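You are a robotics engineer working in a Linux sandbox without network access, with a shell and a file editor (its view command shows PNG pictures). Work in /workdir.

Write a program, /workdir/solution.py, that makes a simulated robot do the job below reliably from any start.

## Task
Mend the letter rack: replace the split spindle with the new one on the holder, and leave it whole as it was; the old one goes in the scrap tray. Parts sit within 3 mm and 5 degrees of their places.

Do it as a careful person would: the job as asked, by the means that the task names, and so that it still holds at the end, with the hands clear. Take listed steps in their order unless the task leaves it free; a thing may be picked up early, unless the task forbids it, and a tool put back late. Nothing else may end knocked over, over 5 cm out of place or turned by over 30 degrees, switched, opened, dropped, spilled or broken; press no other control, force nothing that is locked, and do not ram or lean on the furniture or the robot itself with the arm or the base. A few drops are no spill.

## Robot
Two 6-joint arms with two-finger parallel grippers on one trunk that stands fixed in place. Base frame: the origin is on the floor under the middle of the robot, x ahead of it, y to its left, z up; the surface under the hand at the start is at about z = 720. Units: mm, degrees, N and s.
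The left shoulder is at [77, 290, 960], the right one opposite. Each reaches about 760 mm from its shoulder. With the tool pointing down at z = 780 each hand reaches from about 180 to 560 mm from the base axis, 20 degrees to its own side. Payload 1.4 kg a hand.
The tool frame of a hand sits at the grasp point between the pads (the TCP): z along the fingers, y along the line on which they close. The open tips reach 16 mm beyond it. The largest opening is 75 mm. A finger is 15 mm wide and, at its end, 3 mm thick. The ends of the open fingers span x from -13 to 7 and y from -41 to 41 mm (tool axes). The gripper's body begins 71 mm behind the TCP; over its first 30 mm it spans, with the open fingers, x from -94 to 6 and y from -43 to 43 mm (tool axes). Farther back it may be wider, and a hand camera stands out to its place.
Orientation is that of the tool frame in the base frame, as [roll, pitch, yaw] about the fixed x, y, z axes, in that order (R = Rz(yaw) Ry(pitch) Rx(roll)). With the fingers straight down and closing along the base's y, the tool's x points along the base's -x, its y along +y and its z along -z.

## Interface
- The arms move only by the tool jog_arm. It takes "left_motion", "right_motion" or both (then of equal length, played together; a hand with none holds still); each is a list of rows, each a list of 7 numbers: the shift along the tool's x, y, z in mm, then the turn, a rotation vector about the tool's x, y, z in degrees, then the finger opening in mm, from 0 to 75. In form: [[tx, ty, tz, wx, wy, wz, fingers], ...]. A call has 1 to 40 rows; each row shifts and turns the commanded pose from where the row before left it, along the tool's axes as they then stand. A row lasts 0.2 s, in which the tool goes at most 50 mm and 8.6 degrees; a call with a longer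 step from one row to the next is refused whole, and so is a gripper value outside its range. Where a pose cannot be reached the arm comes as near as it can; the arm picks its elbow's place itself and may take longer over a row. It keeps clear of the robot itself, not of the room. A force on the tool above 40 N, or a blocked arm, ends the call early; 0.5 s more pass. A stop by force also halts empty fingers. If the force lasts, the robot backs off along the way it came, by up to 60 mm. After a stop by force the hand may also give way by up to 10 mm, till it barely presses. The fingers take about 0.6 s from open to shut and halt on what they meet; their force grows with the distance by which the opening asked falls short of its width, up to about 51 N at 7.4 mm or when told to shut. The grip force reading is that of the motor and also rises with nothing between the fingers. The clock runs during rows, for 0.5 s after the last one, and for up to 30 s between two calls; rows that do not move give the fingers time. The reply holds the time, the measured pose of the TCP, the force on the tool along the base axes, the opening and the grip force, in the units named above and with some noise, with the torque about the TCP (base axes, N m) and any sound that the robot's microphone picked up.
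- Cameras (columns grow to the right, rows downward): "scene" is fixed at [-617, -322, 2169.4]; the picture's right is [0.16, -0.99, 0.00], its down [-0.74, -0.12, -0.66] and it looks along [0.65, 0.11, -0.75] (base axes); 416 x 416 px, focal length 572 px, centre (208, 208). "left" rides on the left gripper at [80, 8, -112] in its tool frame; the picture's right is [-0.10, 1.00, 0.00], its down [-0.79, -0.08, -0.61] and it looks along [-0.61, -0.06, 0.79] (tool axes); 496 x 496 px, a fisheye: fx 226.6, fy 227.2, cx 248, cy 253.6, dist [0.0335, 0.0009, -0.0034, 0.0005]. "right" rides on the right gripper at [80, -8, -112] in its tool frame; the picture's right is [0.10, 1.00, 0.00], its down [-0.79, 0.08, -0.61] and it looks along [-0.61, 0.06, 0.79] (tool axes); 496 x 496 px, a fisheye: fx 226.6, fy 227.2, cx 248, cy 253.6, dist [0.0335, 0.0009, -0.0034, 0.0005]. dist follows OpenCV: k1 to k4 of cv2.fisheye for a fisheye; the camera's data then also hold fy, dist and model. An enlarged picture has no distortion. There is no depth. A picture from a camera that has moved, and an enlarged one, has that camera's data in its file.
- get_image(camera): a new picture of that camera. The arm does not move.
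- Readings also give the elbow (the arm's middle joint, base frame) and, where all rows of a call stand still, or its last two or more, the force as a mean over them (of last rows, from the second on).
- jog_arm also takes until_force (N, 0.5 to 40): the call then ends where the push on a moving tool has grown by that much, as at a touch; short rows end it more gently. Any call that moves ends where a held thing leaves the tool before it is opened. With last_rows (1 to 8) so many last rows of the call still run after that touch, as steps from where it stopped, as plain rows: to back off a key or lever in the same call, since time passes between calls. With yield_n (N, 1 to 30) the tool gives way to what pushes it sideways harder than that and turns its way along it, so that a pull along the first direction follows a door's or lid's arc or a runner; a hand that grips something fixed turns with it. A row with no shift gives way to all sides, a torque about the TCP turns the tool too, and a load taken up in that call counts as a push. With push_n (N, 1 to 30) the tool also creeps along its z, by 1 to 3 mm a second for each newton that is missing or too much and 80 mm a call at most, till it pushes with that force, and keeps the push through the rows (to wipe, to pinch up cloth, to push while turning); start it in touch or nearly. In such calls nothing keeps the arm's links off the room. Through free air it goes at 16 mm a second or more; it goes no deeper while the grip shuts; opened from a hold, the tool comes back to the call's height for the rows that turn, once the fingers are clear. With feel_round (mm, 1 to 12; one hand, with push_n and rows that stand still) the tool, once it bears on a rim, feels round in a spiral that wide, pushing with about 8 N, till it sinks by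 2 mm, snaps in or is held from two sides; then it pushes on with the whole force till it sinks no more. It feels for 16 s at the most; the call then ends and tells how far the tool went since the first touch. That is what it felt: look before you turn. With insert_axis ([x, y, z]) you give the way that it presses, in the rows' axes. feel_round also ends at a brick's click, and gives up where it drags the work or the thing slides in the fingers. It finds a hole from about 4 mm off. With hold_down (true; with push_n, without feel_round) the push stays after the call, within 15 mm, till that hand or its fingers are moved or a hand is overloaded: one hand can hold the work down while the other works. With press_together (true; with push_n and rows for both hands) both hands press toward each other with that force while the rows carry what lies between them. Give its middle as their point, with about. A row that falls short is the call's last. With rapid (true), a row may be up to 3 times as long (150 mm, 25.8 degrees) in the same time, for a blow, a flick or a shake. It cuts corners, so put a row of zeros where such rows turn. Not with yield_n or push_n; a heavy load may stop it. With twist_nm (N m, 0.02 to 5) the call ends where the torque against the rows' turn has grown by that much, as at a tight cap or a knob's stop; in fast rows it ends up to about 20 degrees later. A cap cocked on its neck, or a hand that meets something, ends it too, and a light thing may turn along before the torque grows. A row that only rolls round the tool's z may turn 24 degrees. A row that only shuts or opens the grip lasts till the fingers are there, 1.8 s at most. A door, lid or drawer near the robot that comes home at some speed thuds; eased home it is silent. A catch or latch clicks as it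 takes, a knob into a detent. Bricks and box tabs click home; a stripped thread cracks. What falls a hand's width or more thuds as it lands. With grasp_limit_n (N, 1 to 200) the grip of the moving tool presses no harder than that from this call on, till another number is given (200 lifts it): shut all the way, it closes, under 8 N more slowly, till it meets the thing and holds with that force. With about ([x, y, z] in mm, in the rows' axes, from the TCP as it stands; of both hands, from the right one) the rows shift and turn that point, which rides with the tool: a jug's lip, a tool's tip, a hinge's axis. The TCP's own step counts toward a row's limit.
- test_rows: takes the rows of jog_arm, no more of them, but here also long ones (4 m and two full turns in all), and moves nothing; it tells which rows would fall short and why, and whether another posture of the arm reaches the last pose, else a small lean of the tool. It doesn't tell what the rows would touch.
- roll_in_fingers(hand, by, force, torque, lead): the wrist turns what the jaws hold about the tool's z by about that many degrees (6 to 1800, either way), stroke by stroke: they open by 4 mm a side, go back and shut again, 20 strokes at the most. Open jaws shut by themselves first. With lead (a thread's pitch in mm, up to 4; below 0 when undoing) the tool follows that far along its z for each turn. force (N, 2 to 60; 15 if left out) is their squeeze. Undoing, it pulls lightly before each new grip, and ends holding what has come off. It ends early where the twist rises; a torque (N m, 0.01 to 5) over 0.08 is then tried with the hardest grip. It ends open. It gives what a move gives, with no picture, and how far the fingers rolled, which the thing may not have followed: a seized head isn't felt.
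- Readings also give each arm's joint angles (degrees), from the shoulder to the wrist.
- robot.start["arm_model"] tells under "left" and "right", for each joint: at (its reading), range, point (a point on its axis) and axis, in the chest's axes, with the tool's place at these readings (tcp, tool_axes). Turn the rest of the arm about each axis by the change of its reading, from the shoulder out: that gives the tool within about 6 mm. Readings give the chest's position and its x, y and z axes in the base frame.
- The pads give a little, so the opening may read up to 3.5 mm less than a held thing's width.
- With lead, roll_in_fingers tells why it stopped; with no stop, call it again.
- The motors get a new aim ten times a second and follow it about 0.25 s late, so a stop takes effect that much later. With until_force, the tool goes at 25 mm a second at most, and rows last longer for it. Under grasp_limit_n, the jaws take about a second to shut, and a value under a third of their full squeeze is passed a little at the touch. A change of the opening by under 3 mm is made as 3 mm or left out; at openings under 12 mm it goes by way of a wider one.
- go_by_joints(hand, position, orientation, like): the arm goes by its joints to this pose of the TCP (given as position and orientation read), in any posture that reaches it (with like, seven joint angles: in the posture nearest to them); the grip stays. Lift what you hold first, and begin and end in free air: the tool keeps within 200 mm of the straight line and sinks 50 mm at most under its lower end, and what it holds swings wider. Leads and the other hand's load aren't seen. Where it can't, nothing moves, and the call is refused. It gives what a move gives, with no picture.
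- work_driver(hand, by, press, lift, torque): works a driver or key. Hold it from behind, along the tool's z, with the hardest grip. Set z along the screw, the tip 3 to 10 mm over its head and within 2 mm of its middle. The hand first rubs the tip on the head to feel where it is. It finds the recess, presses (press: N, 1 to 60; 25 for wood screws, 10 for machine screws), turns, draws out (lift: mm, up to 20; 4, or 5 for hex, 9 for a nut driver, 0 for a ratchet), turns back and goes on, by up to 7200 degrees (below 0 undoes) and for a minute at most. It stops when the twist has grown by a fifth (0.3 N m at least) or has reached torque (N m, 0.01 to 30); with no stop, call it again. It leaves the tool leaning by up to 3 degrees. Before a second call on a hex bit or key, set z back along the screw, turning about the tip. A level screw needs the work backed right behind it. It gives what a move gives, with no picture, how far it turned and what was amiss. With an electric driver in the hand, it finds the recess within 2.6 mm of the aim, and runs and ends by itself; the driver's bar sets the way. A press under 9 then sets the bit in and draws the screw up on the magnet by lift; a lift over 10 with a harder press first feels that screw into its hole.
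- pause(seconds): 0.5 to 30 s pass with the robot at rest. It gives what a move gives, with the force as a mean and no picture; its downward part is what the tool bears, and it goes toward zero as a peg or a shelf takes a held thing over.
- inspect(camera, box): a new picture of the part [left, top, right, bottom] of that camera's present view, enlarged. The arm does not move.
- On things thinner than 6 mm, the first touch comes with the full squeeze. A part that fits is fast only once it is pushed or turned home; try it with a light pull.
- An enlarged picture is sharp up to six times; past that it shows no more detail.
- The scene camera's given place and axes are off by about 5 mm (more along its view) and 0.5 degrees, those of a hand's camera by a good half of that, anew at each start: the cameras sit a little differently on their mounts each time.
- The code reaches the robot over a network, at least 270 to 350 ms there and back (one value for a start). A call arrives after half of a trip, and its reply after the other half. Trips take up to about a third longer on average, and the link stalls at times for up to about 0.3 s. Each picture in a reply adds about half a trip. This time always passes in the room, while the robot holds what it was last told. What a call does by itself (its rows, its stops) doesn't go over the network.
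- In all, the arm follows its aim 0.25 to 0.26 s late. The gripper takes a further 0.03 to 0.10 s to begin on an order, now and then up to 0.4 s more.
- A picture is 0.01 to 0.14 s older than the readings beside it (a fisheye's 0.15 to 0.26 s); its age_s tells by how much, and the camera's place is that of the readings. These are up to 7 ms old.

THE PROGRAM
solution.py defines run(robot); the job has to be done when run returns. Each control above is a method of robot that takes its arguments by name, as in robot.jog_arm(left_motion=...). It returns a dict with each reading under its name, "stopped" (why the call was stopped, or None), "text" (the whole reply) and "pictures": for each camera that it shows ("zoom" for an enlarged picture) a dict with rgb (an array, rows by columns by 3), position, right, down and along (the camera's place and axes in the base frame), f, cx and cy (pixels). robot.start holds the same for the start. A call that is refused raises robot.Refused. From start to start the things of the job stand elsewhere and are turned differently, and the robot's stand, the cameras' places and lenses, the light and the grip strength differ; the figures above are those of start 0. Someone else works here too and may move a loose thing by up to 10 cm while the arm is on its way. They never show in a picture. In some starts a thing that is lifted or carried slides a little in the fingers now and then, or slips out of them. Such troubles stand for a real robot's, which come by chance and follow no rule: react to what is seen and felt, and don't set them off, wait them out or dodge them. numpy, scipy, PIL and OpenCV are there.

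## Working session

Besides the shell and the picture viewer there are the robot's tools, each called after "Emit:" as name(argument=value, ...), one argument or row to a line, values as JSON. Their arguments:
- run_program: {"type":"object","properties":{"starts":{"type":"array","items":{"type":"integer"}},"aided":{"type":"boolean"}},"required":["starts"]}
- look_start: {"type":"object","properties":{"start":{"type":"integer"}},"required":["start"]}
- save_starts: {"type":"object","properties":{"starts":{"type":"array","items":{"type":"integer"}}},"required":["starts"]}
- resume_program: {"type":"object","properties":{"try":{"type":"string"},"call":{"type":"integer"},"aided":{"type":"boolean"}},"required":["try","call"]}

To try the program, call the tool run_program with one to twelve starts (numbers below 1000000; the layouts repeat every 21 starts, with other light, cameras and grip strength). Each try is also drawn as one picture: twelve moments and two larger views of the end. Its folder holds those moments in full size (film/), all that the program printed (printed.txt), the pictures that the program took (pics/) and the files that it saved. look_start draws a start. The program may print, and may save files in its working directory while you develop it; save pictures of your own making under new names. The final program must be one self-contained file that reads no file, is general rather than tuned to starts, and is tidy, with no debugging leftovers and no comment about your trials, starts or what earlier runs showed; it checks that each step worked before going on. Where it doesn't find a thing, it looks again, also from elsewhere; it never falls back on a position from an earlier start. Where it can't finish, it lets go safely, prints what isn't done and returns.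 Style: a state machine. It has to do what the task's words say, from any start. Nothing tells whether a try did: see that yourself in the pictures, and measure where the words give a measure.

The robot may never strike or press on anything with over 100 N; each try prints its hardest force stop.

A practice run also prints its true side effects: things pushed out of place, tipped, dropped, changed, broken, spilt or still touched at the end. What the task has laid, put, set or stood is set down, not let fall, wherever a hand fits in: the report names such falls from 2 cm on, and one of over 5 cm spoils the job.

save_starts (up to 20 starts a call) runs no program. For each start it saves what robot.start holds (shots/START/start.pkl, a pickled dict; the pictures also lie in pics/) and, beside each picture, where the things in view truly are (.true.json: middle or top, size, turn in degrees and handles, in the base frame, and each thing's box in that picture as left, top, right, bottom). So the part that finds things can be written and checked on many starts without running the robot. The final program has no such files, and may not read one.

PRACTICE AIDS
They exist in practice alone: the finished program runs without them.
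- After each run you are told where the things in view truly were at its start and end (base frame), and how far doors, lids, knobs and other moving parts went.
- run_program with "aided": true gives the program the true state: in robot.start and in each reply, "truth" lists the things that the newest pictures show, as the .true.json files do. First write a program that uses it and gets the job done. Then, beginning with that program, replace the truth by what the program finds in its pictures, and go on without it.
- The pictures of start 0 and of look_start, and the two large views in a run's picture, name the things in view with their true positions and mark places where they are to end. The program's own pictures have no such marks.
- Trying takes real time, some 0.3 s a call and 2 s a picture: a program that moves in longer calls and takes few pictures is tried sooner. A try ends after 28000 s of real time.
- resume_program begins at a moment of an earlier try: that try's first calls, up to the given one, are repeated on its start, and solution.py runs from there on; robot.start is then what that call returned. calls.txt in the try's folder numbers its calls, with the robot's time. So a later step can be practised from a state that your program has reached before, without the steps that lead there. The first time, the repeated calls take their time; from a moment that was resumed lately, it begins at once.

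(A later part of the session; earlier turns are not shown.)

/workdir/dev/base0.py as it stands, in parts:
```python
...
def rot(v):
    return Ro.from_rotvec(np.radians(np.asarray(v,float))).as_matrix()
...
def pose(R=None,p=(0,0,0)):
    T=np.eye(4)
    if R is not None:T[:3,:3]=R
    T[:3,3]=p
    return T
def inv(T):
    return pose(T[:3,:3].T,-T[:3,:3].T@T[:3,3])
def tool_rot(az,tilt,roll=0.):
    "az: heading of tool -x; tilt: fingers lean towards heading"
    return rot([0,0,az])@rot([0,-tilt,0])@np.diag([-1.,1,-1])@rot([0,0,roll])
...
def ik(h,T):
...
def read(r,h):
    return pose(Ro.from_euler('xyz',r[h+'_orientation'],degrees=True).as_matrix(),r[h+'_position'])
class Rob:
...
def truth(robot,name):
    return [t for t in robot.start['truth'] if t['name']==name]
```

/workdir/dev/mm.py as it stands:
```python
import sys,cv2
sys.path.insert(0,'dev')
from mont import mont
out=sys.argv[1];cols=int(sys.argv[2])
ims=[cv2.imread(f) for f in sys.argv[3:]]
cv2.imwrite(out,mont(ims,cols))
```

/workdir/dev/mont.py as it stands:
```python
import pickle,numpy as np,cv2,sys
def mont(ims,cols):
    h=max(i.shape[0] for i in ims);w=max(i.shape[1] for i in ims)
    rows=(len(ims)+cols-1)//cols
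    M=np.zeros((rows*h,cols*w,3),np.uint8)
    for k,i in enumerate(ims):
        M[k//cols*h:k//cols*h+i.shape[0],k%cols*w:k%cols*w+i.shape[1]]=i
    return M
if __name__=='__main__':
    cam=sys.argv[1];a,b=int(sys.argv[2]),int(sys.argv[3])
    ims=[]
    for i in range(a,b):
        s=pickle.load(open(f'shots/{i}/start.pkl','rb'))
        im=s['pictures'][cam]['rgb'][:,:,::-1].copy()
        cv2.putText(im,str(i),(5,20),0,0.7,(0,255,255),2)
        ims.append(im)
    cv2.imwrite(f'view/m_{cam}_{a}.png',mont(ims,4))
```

View /workdir/view/a.png

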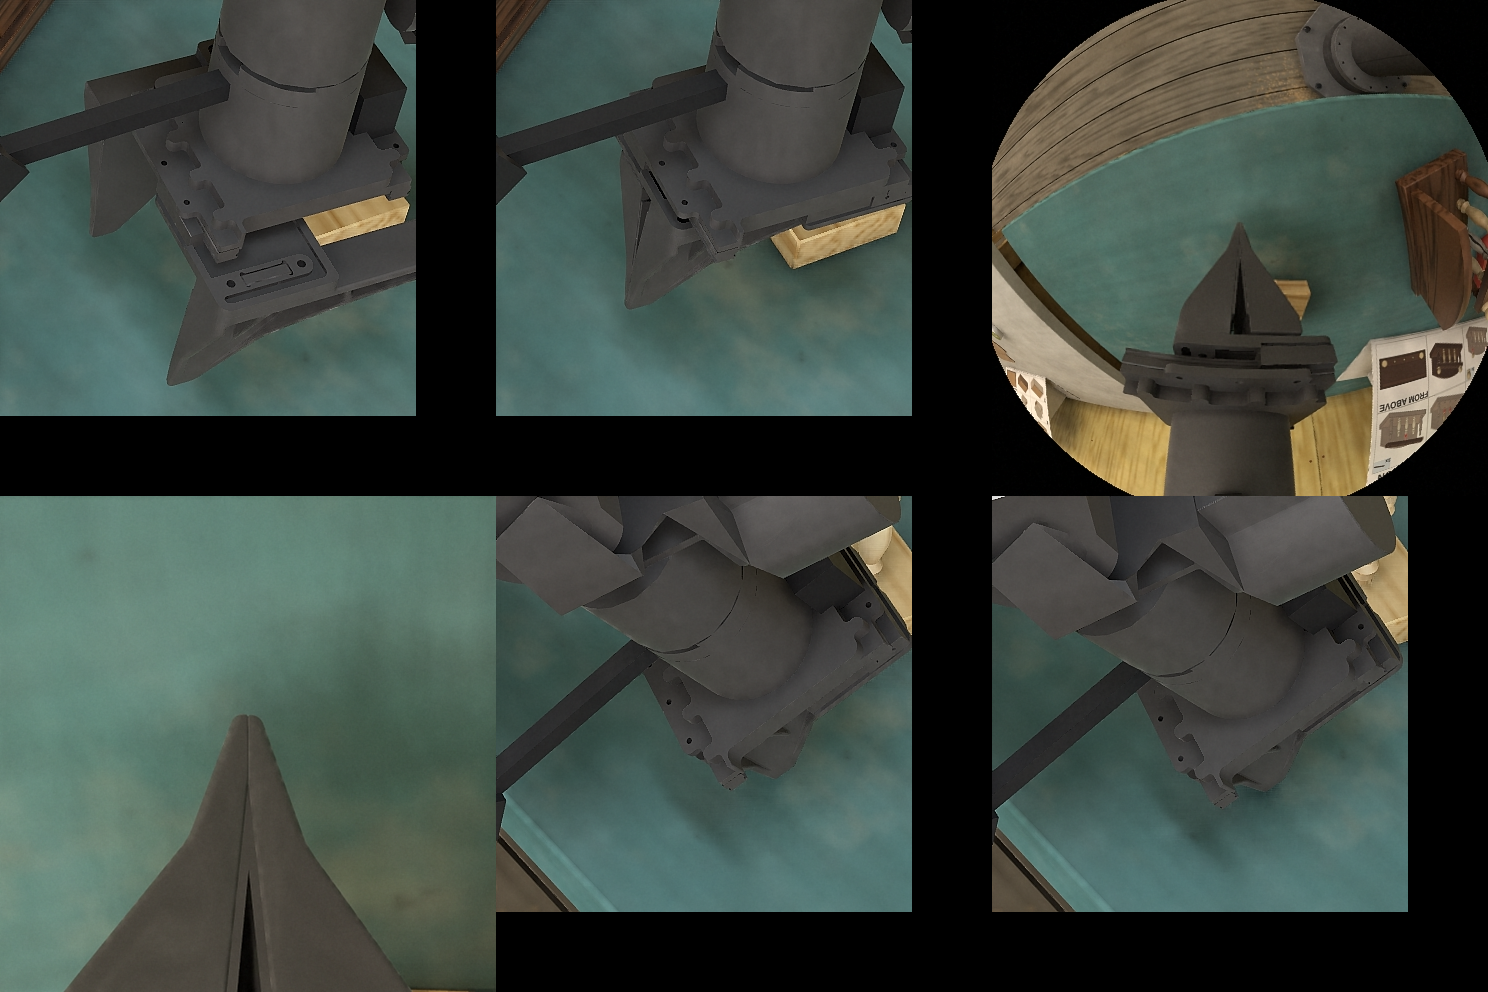

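```bash
cd /workdir; cat >> dev/base0.py <<'E'
def project(c,P):
    d=np.asarray(P,float)-c['position'];x,y,z=d@c['right'],d@c['down'],d@c['along']
    if c.get('model')=='fisheye':
        r=np.hypot(x,y)+1e-9;t=np.arctan2(r,z);k=c['dist'];td=t*(1+k[0]*t**2+k[1]*t**4+k[2]*t**6+k[3]*t**8)
        return np.stack([c['cx']+c['f']*td*x/r,c['cy']+c['fy']*td*y/r],-1)
    return np.stack([c['cx']+c['f']*x/z,c['cy']+c['f']*y/z],-1)
LOG=[]
def shot(b,h,box=None,at=None,half=50,tag=''):
    if at is not None:
        c=dict(b.r.start['pictures'][h])
        if h!='scene':
            D=read(b.last,h)@inv(read(b.r.start,h))
            c['position']=D[:3,:3]@c['position']+D[:3,3]
            for k in ('right','down','along'):c[k]=D[:3,:3]@c[k]
        u,v=project(c,at);n=c['rgb'].shape[0];u,v=np.clip([u,v],half,n-half)
        box=[int(u-half),int(v-half),int(u-half)+2*half,int(v-half)+2*half]
    r=b.r.get_image(camera=h) if box is None else b.r.inspect(camera=h,box=box)
    LOG.append(dict(h=h,box=box,pic=list(r['pictures'].values())[0],last={k:v for k,v in b.last.items() if k!='pictures'},tag=tag,truth=r.get('truth')))
    return r
def dump():pickle.dump(LOG,open('log.pkl','wb'))
E
cat > dev/e3.py <<'E'
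def run(robot):
    b=Rob(robot)
    t=truth(robot,'split spindle')[0];c=np.array(t['centre']);yaw=t['yaw']
    K=pose(rot([0,0,yaw]),[c[0],c[1],720])
    P=lambda *p:(K@[*p,1])[:3]
    H=np.array(truth(robot,'holder')[0]['centre'])
    def go(h,T,**k):
        q,o=ik(h,T);print(q,o);b.go(h,T,hold=2,**k)
    go('left',pose(tool_rot(0,0),[300,300,1000]))
    h='right'
    go(h,pose(tool_rot(15,55),H+[-65,-17,150]))
    go(h,pose(tool_rot(15,55),H+[-45,-12,55]))
    shot(b,h);shot(b,h,at=H+[0,0,40],half=70);shot(b,h,at=H+[0,0,62],half=41);shot(b,h,at=H+[0,0,25],half=41)
    go(h,pose(tool_rot(15,55),H+[-65,-17,150]))
    go(h,pose(tool_rot(25,45),P(10,-60,160)))
    go(h,pose(tool_rot(20,50),P(0,-45,100)))
    shot(b,h);shot(b,h,at=P(0,0,55),half=130);shot(b,h,at=P(0,0,50),half=70);shot(b,h,at=P(74,0,95),half=41);shot(b,h,at=P(74,0,50),half=60)
    go(h,pose(tool_rot(25,45),P(10,-60,160)))
    go(h,pose(tool_rot(80,50),P(150,25,160)))
    go(h,pose(tool_rot(85,50),P(135,25,90)))
    shot(b,h);shot(b,h,at=P(74,28,55),half=90);shot(b,h,at=P(74,0,95),half=41)
    go(h,pose(tool_rot(80,50),P(150,25,160)))
    go(h,pose(tool_rot(20,12),P(0,30,170)))
    shot(b,h);shot(b,h,at=P(0,20,60),half=120);shot(b,h,at=P(0,0,90),half=41)
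    # gripper of the left from the right
    go(h,pose(tool_rot(90,50),[380,-70,920]))
    go('left',pose(tool_rot(0,0),[360,120,900]))
    shot(b,h);shot(b,h,at=[400,100,950],half=90)
    go('left',pose(tool_rot(0,0),[360,120,900]),gap=0)
    shot(b,h,at=[400,100,950],half=90);shot(b,h,at=[360,120,910],half=41)
    go('left',pose(tool_rot(-80,0),[360,120,900]),gap=75)
    shot(b,h,at=[360,120,950],half=90)
    go('left',pose(tool_rot(-80,0),[360,120,900]),gap=0)
    shot(b,h,at=[360,120,950],half=90)
    dump()
E
cat dev/base0.py dev/e3.py > solution.py
```

```text
(no output)
```

Emit:
run_program(
  starts=[13],
  aided=true,
)

```text
start 13: the program ran to its end; ended at 50 s after 37 calls; force stops 0; side effects: none; picture: runs/007_start13/film.png
truly, at the start (base frame, mm): letter rack middle [455.0, 9.0, 772.0], turned -85.0 degrees; spindle middle [424.0, 43.0, 768.0], turned -85.0 degrees; spindle middle [622.0, -148.0, 772.0], turned -22.0 degrees; spindle middle [430.0, -30.0, 768.0], turned -85.0 degrees; top rail middle [427.0, 6.0, 804.0], turned -85.0 degrees; ball finial middle [421.0, 80.0, 823.0], turned -85.0 degrees; ball finial middle [434.0, -67.0, 823.0], turned -85.0 degrees; split spindle middle [427.0, 6.0, 768.0], turned -85.0 degrees; tray top [318.0, 205.0, 724.0], turned -45.0 degrees; scrap tray middle [318.0, 205.0, 731.0], turned -45.0 degrees; letter rack leaflet middle [581.0, 289.0, 853.0], turned -29.0 degrees; holder middle [622.0, -148.0, 731.0], turned -22.0 degrees
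truly, at the end (base frame, mm): letter rack middle [455.0, 9.0, 772.0], turned -85.0 degrees; spindle middle [424.0, 43.0, 768.0], turned -85.0 degrees; spindle middle [622.0, -148.0, 772.0], turned -22.0 degrees; spindle middle [430.0, -30.0, 768.0], turned -85.0 degrees; top rail middle [427.0, 6.0, 804.0], turned -85.0 degrees; ball finial middle [421.0, 80.0, 823.0], turned -85.0 degrees; ball finial middle [434.0, -67.0, 823.0], turned -85.0 degrees; split spindle middle [427.0, 6.0, 768.0], turned -85.0 degrees; tray top [318.0, 205.0, 724.0], turned -45.0 degrees; scrap tray middle [318.0, 205.0, 731.0], turned -45.0 degrees; letter rack leaflet middle [581.0, 289.0, 853.0], turned -29.0 degrees; holder middle [622.0, -148.0, 731.0], turned -22.0 degrees
  25.91   0.   112.28 -13.19  90.21   0.14] -179.20631712188856
right t 10.9 cmd [ 557. -165.  881.] err [ 0.5  0.1 -3.2] [ 0.03  0.32 -0.14] F [1.1, 0.2, -0.1] gap 74.9 0.1 stop None []
[ 47.9   12.9    0.   123.     1.45 105.97  16.63] -217.183451394703
right t 13.6 cmd [368.1   -9.19 880.  ] err [-0.1  -1.31 -4.2 ] [-0.38  0.48  0.06] F [0.7, -0.7, -0.6] gap 74.9 0.0 stop None []
[ 49.5   24.82   0.   127.   -17.87 112.16  19.99] -232.04856020915457
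right t 15.2 cmd [382.17   2.08 820.  ] err [0.43 1.12 2.6 ] [0.18 0.07 0.43] F [0.2, -0.4, 1.0] gap 74.9 0.1 stop None []
[ 47.9   12.9    0.   123.     1.45 105.97  16.63] -217.183451394703
right t 19.5 cmd [368.1   -9.19 880.  ] err [-3.2  -0.51 -3.2 ] [-0.26 -0.12 -0.18] F [-0.5, -0.2, 0.6] gap 74.9 0.1 stop None []
[  8.96  26.39   0.   102.44  30.    43.57 -61.88] -146.91345765334466
right t 22.4 cmd [ 464.98 -141.25  880.  ] err [-0.98  0.25 -0.1 ] [-0.22 -0.09 -0.25] F [-1.5, 0.1, 0.2] gap 74.9 0.1 stop None []
[ 10.74  36.57   0.   103.97  21.54  42.5  -66.32] -151.7840353068371
right t 24.2 cmd [ 463.67 -126.31  810.  ] err [-0.17 -1.59  1.3 ] [-0.11 -0.12 -0.35] F [-1.7, 0.1, 1.3] gap 74.9 0.0 stop None []
[  8.96  26.39   0.   102.44  30.    43.57 -61.88] -146.91345765334466
right t 27.6 cmd [ 464.98 -141.25  880.  ] err [-2.38  1.45 -2.7 ] [0.07 0.38 0.56] F [-0.1, 0.2, -0.4] gap 74.9 0.1 stop None []
[37.58 59.3   0.   35.44 73.81 93.6  17.22] -9.205835890636536
right t 31.1 cmd [456.89   8.61 890.  ] err [ 1.61 -1.21  3.2 ] [ 0.38 -0.18  0.06] F [-1.2, -1.4, -1.7] gap 74.9 0.1 stop None []
[ 22.25  12.99   0.   111.47  31.25  44.84 -57.53] -176.46830069561014
right t 36.4 cmd [380. -70. 920.] err [ 1.4  1.6 -1.8] [-0.1  -0.13 -0.45] F [0.9, 0.2, -0.6] gap 74.9 0.1 stop None []
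[27.62 27.48  0.   88.62 63.9  90.   27.62] -106.22265298255337
left t 39.0 cmd [360. 120. 900.] err [-0.3  1.7  1.6] [-0.2  0.1 -0.1] F [-1.8, 0.3, -0.3] gap 74.9 0.1 stop None []
[27.62 27.48  0.   88.62 63.9  90.   27.62] -106.22265298255337
left t 42.3 cmd [360. 120. 900.] err [0.8 1.1 1.6] [0.  0.1 0. ] F [-0.6, 0.4, -1.1] gap 0.0 37.6 stop None []
[ 35.98  25.72   0.    91.23  63.05  90.   -44.02] -113.4727125272077
left t 47.0 cmd [360. 120. 900.] err [ 0.6  1.2 -1.5] [0.31 0.56 0.4 ] F [-0.1, -0.5, 0.1] gap 74.9 0.1 stop None []
[ 35.98  25.72   0.    91.23  63.05  90.   -44.02] -113.4727125272077
left t 49.3 cmd [360. 120. 900.] err [ 0.2  0.5 -0.1] [0.18 0.13 0.  ] F [-1.1, 0.7, -0.6] gap 0.0 39.2 stop None []
```

```bash
cd /workdir; d=$(ls -d runs/* | tail -1); echo $d; f=($(ls $d/pics/0[0-9][0-9]*.png | grep -v 000_)); python3 dev/mm.py view/a.png 4 ${f[@]:0:12};python3 dev/mm.py view/b.png 3 ${f[@]:12}
```

```text
runs/007_start13
```

View /workdir/view/a.png

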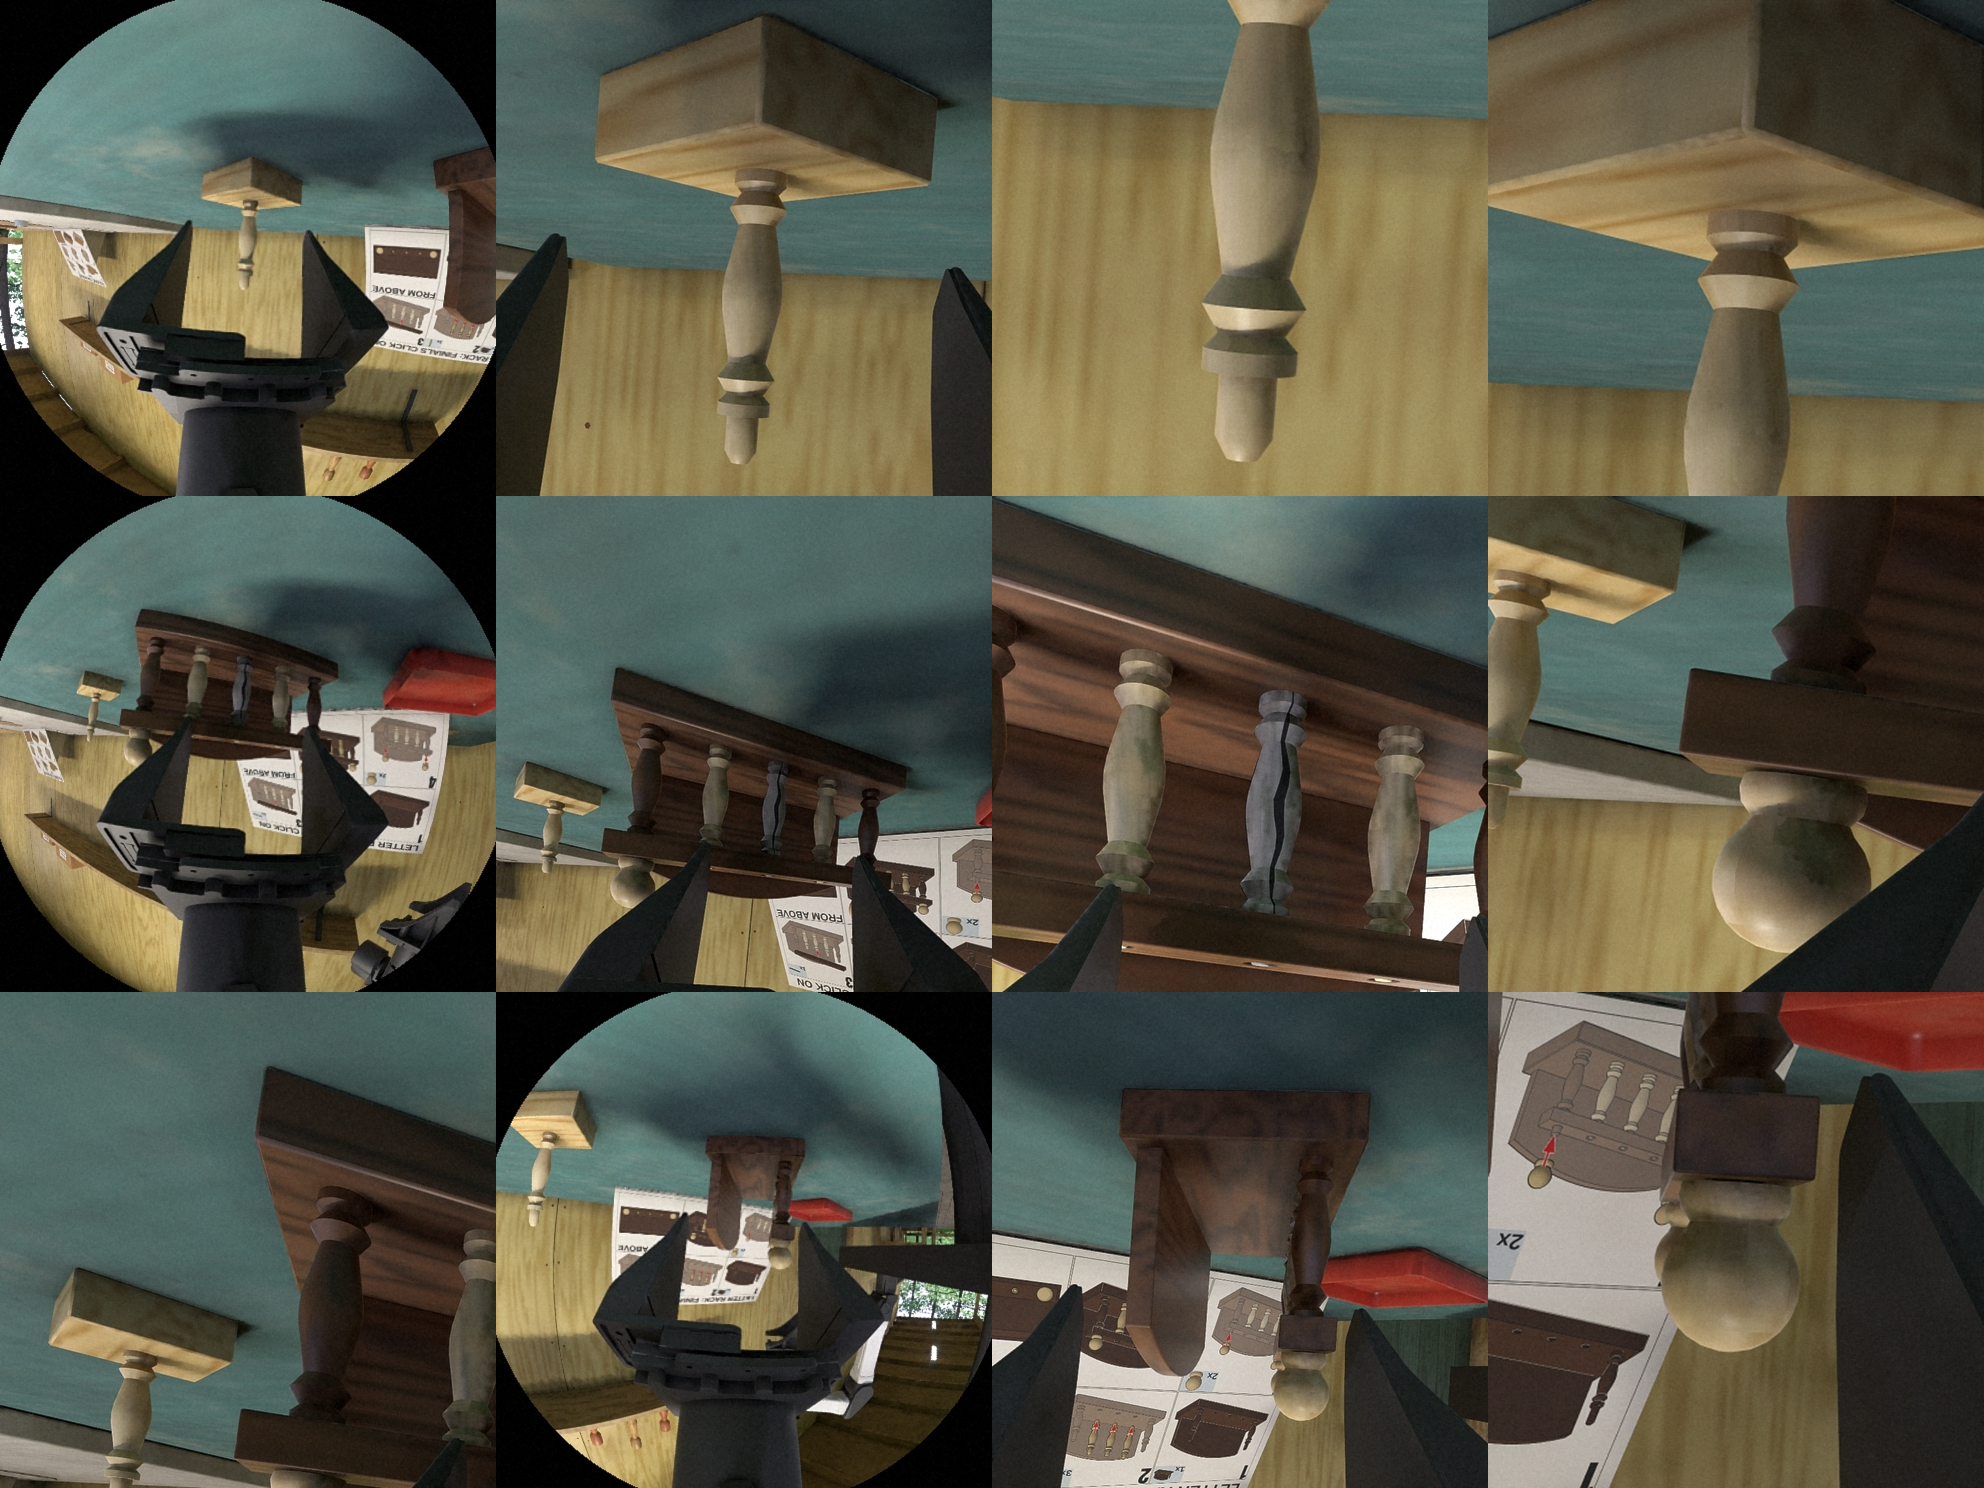

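View /workdir/view/b.png

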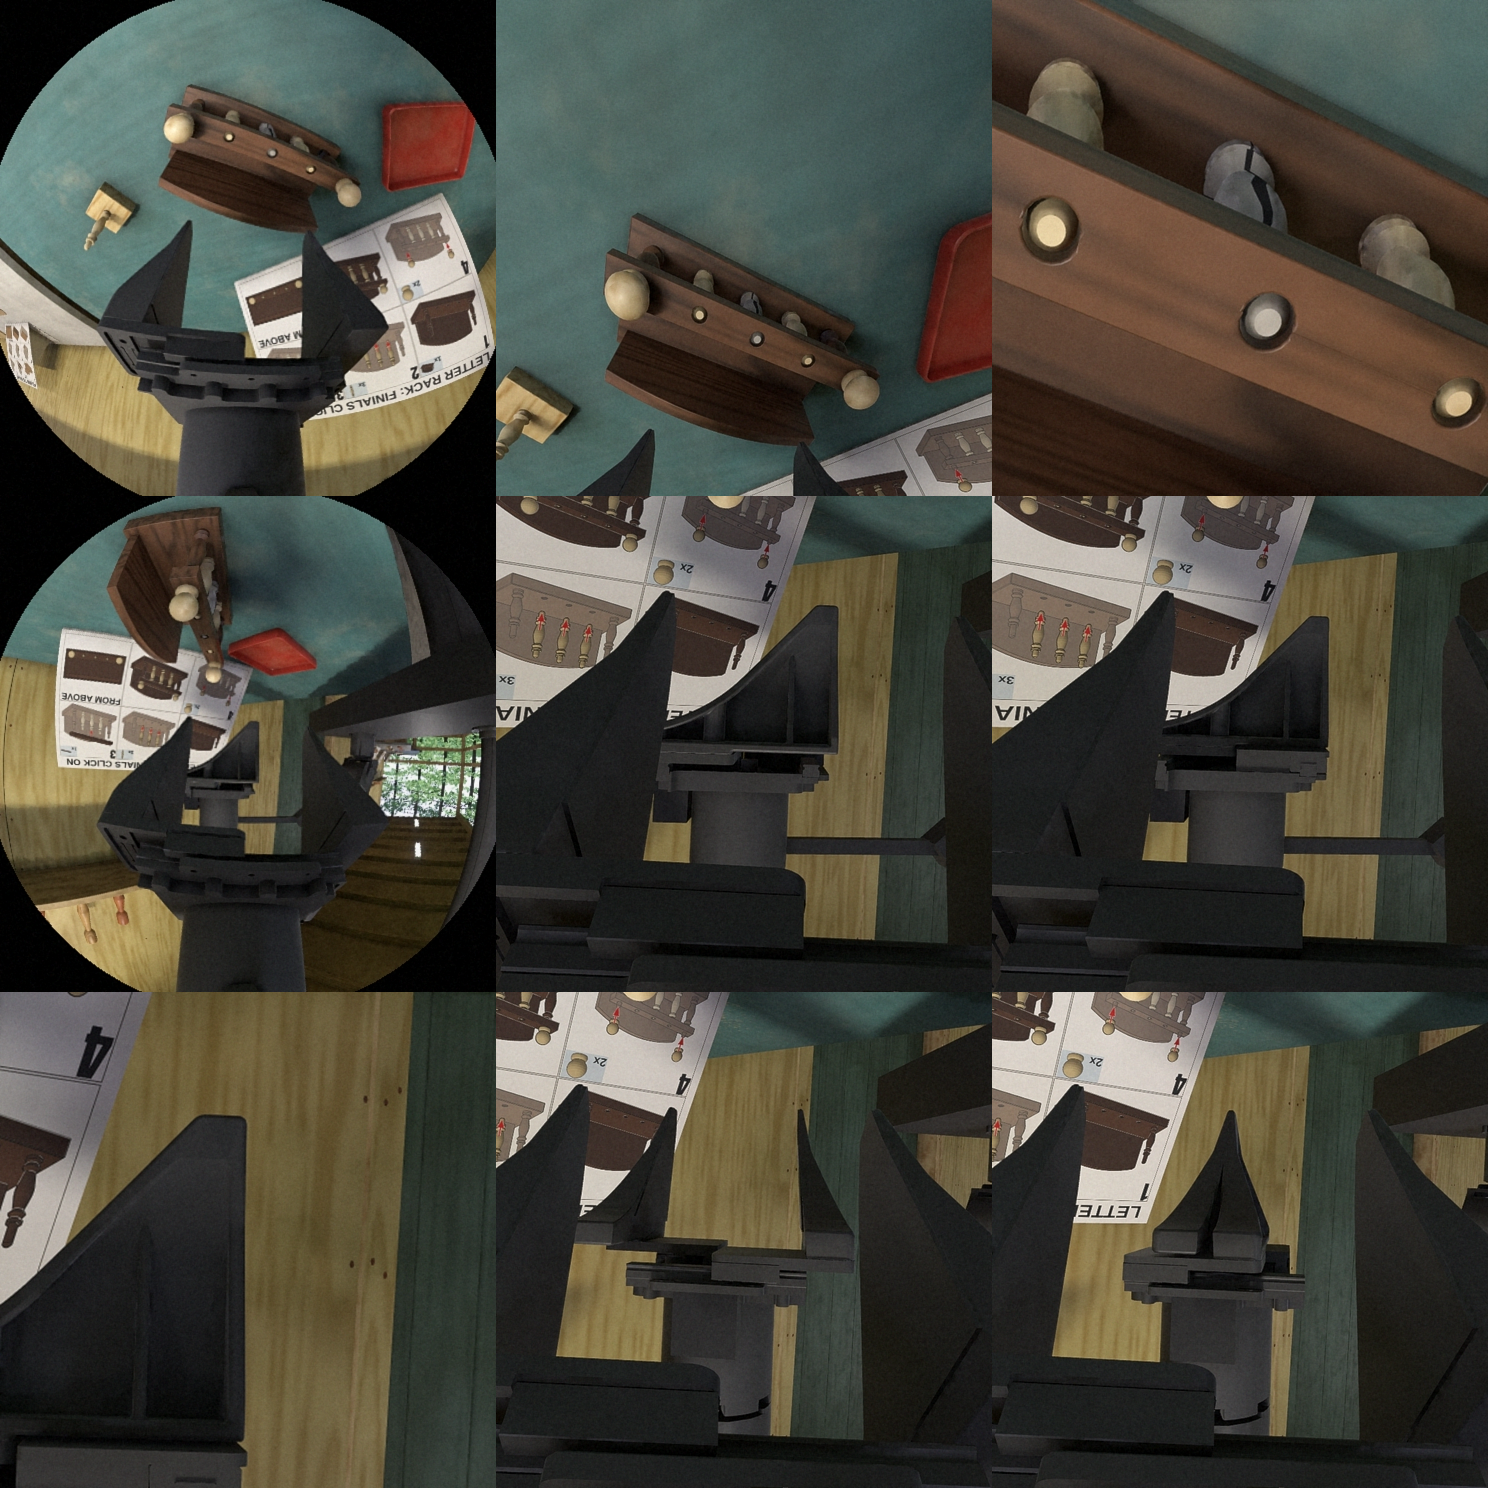

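```bash
cd /workdir
cat > dev/colstat.py <<'E'
from base0 import *
import json
def things(i):
    th={}
    for c in ['scene','left','right']:
        for t in json.load(open(f'shots/{i}/pics/000_{c}.true.json'))['things']:
            th[(t['name'],tuple(t.get('centre',t.get('top'))))]=t
    return list(th.values())
if __name__=='__main__':
  for i in range(0,40,2):
    s=pickle.load(open(f'shots/{i}/start.pkl','rb'))
    out=[]
    for c in ('scene','left','right'):
        im=s['pictures'][c]['rgb'].astype(float)+2
        a=np.log(im[...,0]/im[...,1]);b=np.log(im[...,2]/im[...,1]);l=np.log(im.mean(-1))
        m=(a<-0.15)&(b>-0.25)&(l>3.7)
        out.append('%5.2f %5.2f %4.0f (%.2f)'%(np.median(a[m]),np.median(b[m]),np.exp(np.median(l[m])),m.mean()))
    print(i,' | '.join(out))
E
python3 dev/colstat.py; python3 - <<'E'
import pickle,numpy as np
L=pickle.load(open('/workdir/runs/007_start13/log.pkl','rb'))
for k,e in enumerate(L):
    p=e['pic'];im=p['rgb'].astype(float)+2
    a=np.log(im[...,0]/im[...,1]);b=np.log(im[...,2]/im[...,1]);l=np.log(im.mean(-1))
    m=(a<-0.15)&(b>-0.25)&(l>3.7)
    print(k,e['box'],p['f'],p['cx'],p['cy'],p['position'],'%5.2f %5.2f %4.0f'%(np.median(a[m]),np.median(b[m]),np.exp(np.median(l[m]))))
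E
```

```text
0 -0.26 -0.05   95 (0.16) | -0.32 -0.03   72 (0.20) | -0.27 -0.06   77 (0.26)
2 -0.29 -0.03  110 (0.26) | -0.31 -0.02   91 (0.20) | -0.29 -0.07   73 (0.16)
4 -0.32 -0.02  112 (0.31) | -0.32 -0.01  119 (0.23) | -0.30 -0.02  107 (0.18)
6 -0.33 -0.02   94 (0.35) | -0.30 -0.03   97 (0.20) | -0.31 -0.03  109 (0.18)
8 -0.30 -0.04  101 (0.30) | -0.24 -0.06   88 (0.24) | -0.27 -0.04   82 (0.16)
10 -0.33 -0.06  120 (0.27) | -0.27 -0.07  121 (0.30) | -0.32 -0.03  134 (0.08)
12 -0.32 -0.04   76 (0.26) | -0.23 -0.06   70 (0.21) | -0.26 -0.12   85 (0.16)
14 -0.30 -0.03   92 (0.37) | -0.28 -0.04   95 (0.20) | -0.30 -0.03  100 (0.35)
16 -0.32 -0.05   89 (0.26) | -0.26 -0.08  123 (0.19) | -0.35 -0.02   79 (0.20)
18 -0.29 -0.06   97 (0.37) | -0.33 -0.05  119 (0.13) | -0.32  0.00  135 (0.19)
20 -0.30 -0.02  112 (0.34) | -0.31 -0.02   90 (0.30) | -0.36  0.00   90 (0.23)
22 -0.27 -0.07   90 (0.31) | -0.31 -0.07  119 (0.24) | -0.29 -0.08  117 (0.22)
24 -0.33  0.01  113 (0.33) | -0.32  0.03   85 (0.28) | -0.32  0.02   84 (0.15)
26 -0.33  0.02  100 (0.28) | -0.35  0.02   98 (0.25) | -0.32  0.00  100 (0.28)
28 -0.26 -0.04   74 (0.37) | -0.25 -0.05   70 (0.19) | -0.28 -0.03   71 (0.26)
30 -0.29 -0.02  117 (0.33) | -0.33  0.01   91 (0.29) | -0.32  0.00  100 (0.18)
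32 -0.32  0.00  113 (0.36) | -0.32  0.01   91 (0.23) | -0.37  0.03   81 (0.07)
34 -0.34  0.01  137 (0.32) | -0.33 -0.03  101 (0.28) | -0.33 -0.03   99 (0.18)
36 -0.26 -0.09   92 (0.32) | -0.28 -0.08  101 (0.24) | -0.33 -0.06   88 (0.34)
38 -0.34 -0.04   97 (0.31) | -0.27 -0.06  130 (0.14) | -0.30 -0.04   93 (0.30)
0 None 226.6 248.0 253.6 [ 446.3 -203.   784.2] -0.27 -0.03  120
1 [176, 157, 316, 297] 735.6 255.6 345.4 [ 446.4 -203.   784.2] -0.26 -0.04   92
2 [203, 213, 285, 295] 1343.4 272.3 245.2 [ 446.4 -203.   784.2] -0.26 -0.05  101
3 [207, 167, 289, 249] 1296.8 247.8 522.3 [ 446.4 -203.   784.2] -0.27 -0.05   93
4 None 226.6 248.0 253.6 [257.  -52.2 832.6] -0.26 -0.04  108
5 [103, 60, 363, 320] 285.1 285.9 389.1 [257.  -52.2 832.5] -0.26 -0.04   96
6 [164, 115, 304, 255] 679.8 300.4 491.3 [257.  -52.2 832.5] -0.23 -0.01   81
7 [93, 189, 175, 271] 1012.8 833.4 375.7 [256.9 -52.3 832.5] -0.26 -0.05  102
8 [83, 113, 203, 233] 604.7 617.5 537.9 [256.9 -52.3 832.5] -0.26 -0.04   95
9 None 226.6 248.0 253.6 [ 458.5 -265.1  821.9] -0.28 -0.03  100
10 [166, 121, 346, 301] 528.2 223.1 372.5 [ 458.5 -265.1  821.9] -0.27 -0.01   60
11 [243, 217, 325, 299] 1310.1 28.8 220.7 [ 458.5 -265.1  821.9] -0.22 -0.07   63
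12 None 226.6 248.0 253.6 [365.3 -35.5 984.8] -0.26 -0.05  118
13 [135, 30, 375, 270] 279.9 228.6 471.2 [365.3 -35.5 984.8] -0.26 -0.04   91
14 [224, 104, 306, 186] 1052.1 153.3 818.0 [365.3 -35.5 984.8] -0.22 -0.05   96
15 None 226.6 248.0 253.6 [ 388.1 -205.8  928.4] -0.28 -0.04   87
16 [136, 187, 316, 367] 540.9 314.9 176.9 [ 388.1 -205.9  928.4] -0.21 -0.12   52
17 [135, 187, 315, 367] 540.3 317.9 176.7 [ 388.1 -205.9  928.4] -0.21 -0.11   53
18 [215, 210, 297, 292] 1341.4 198.5 263.7 [ 388.  -205.9  928.4] -0.18 -0.17   48
19 [164, 188, 344, 368] 545.9 229.4 175.1 [ 388.  -206.   928.4] -0.22 -0.10   54
20 [164, 188, 344, 368] 545.9 229.4 175.1 [ 387.9 -206.1  928.4] -0.21 -0.11   57
```

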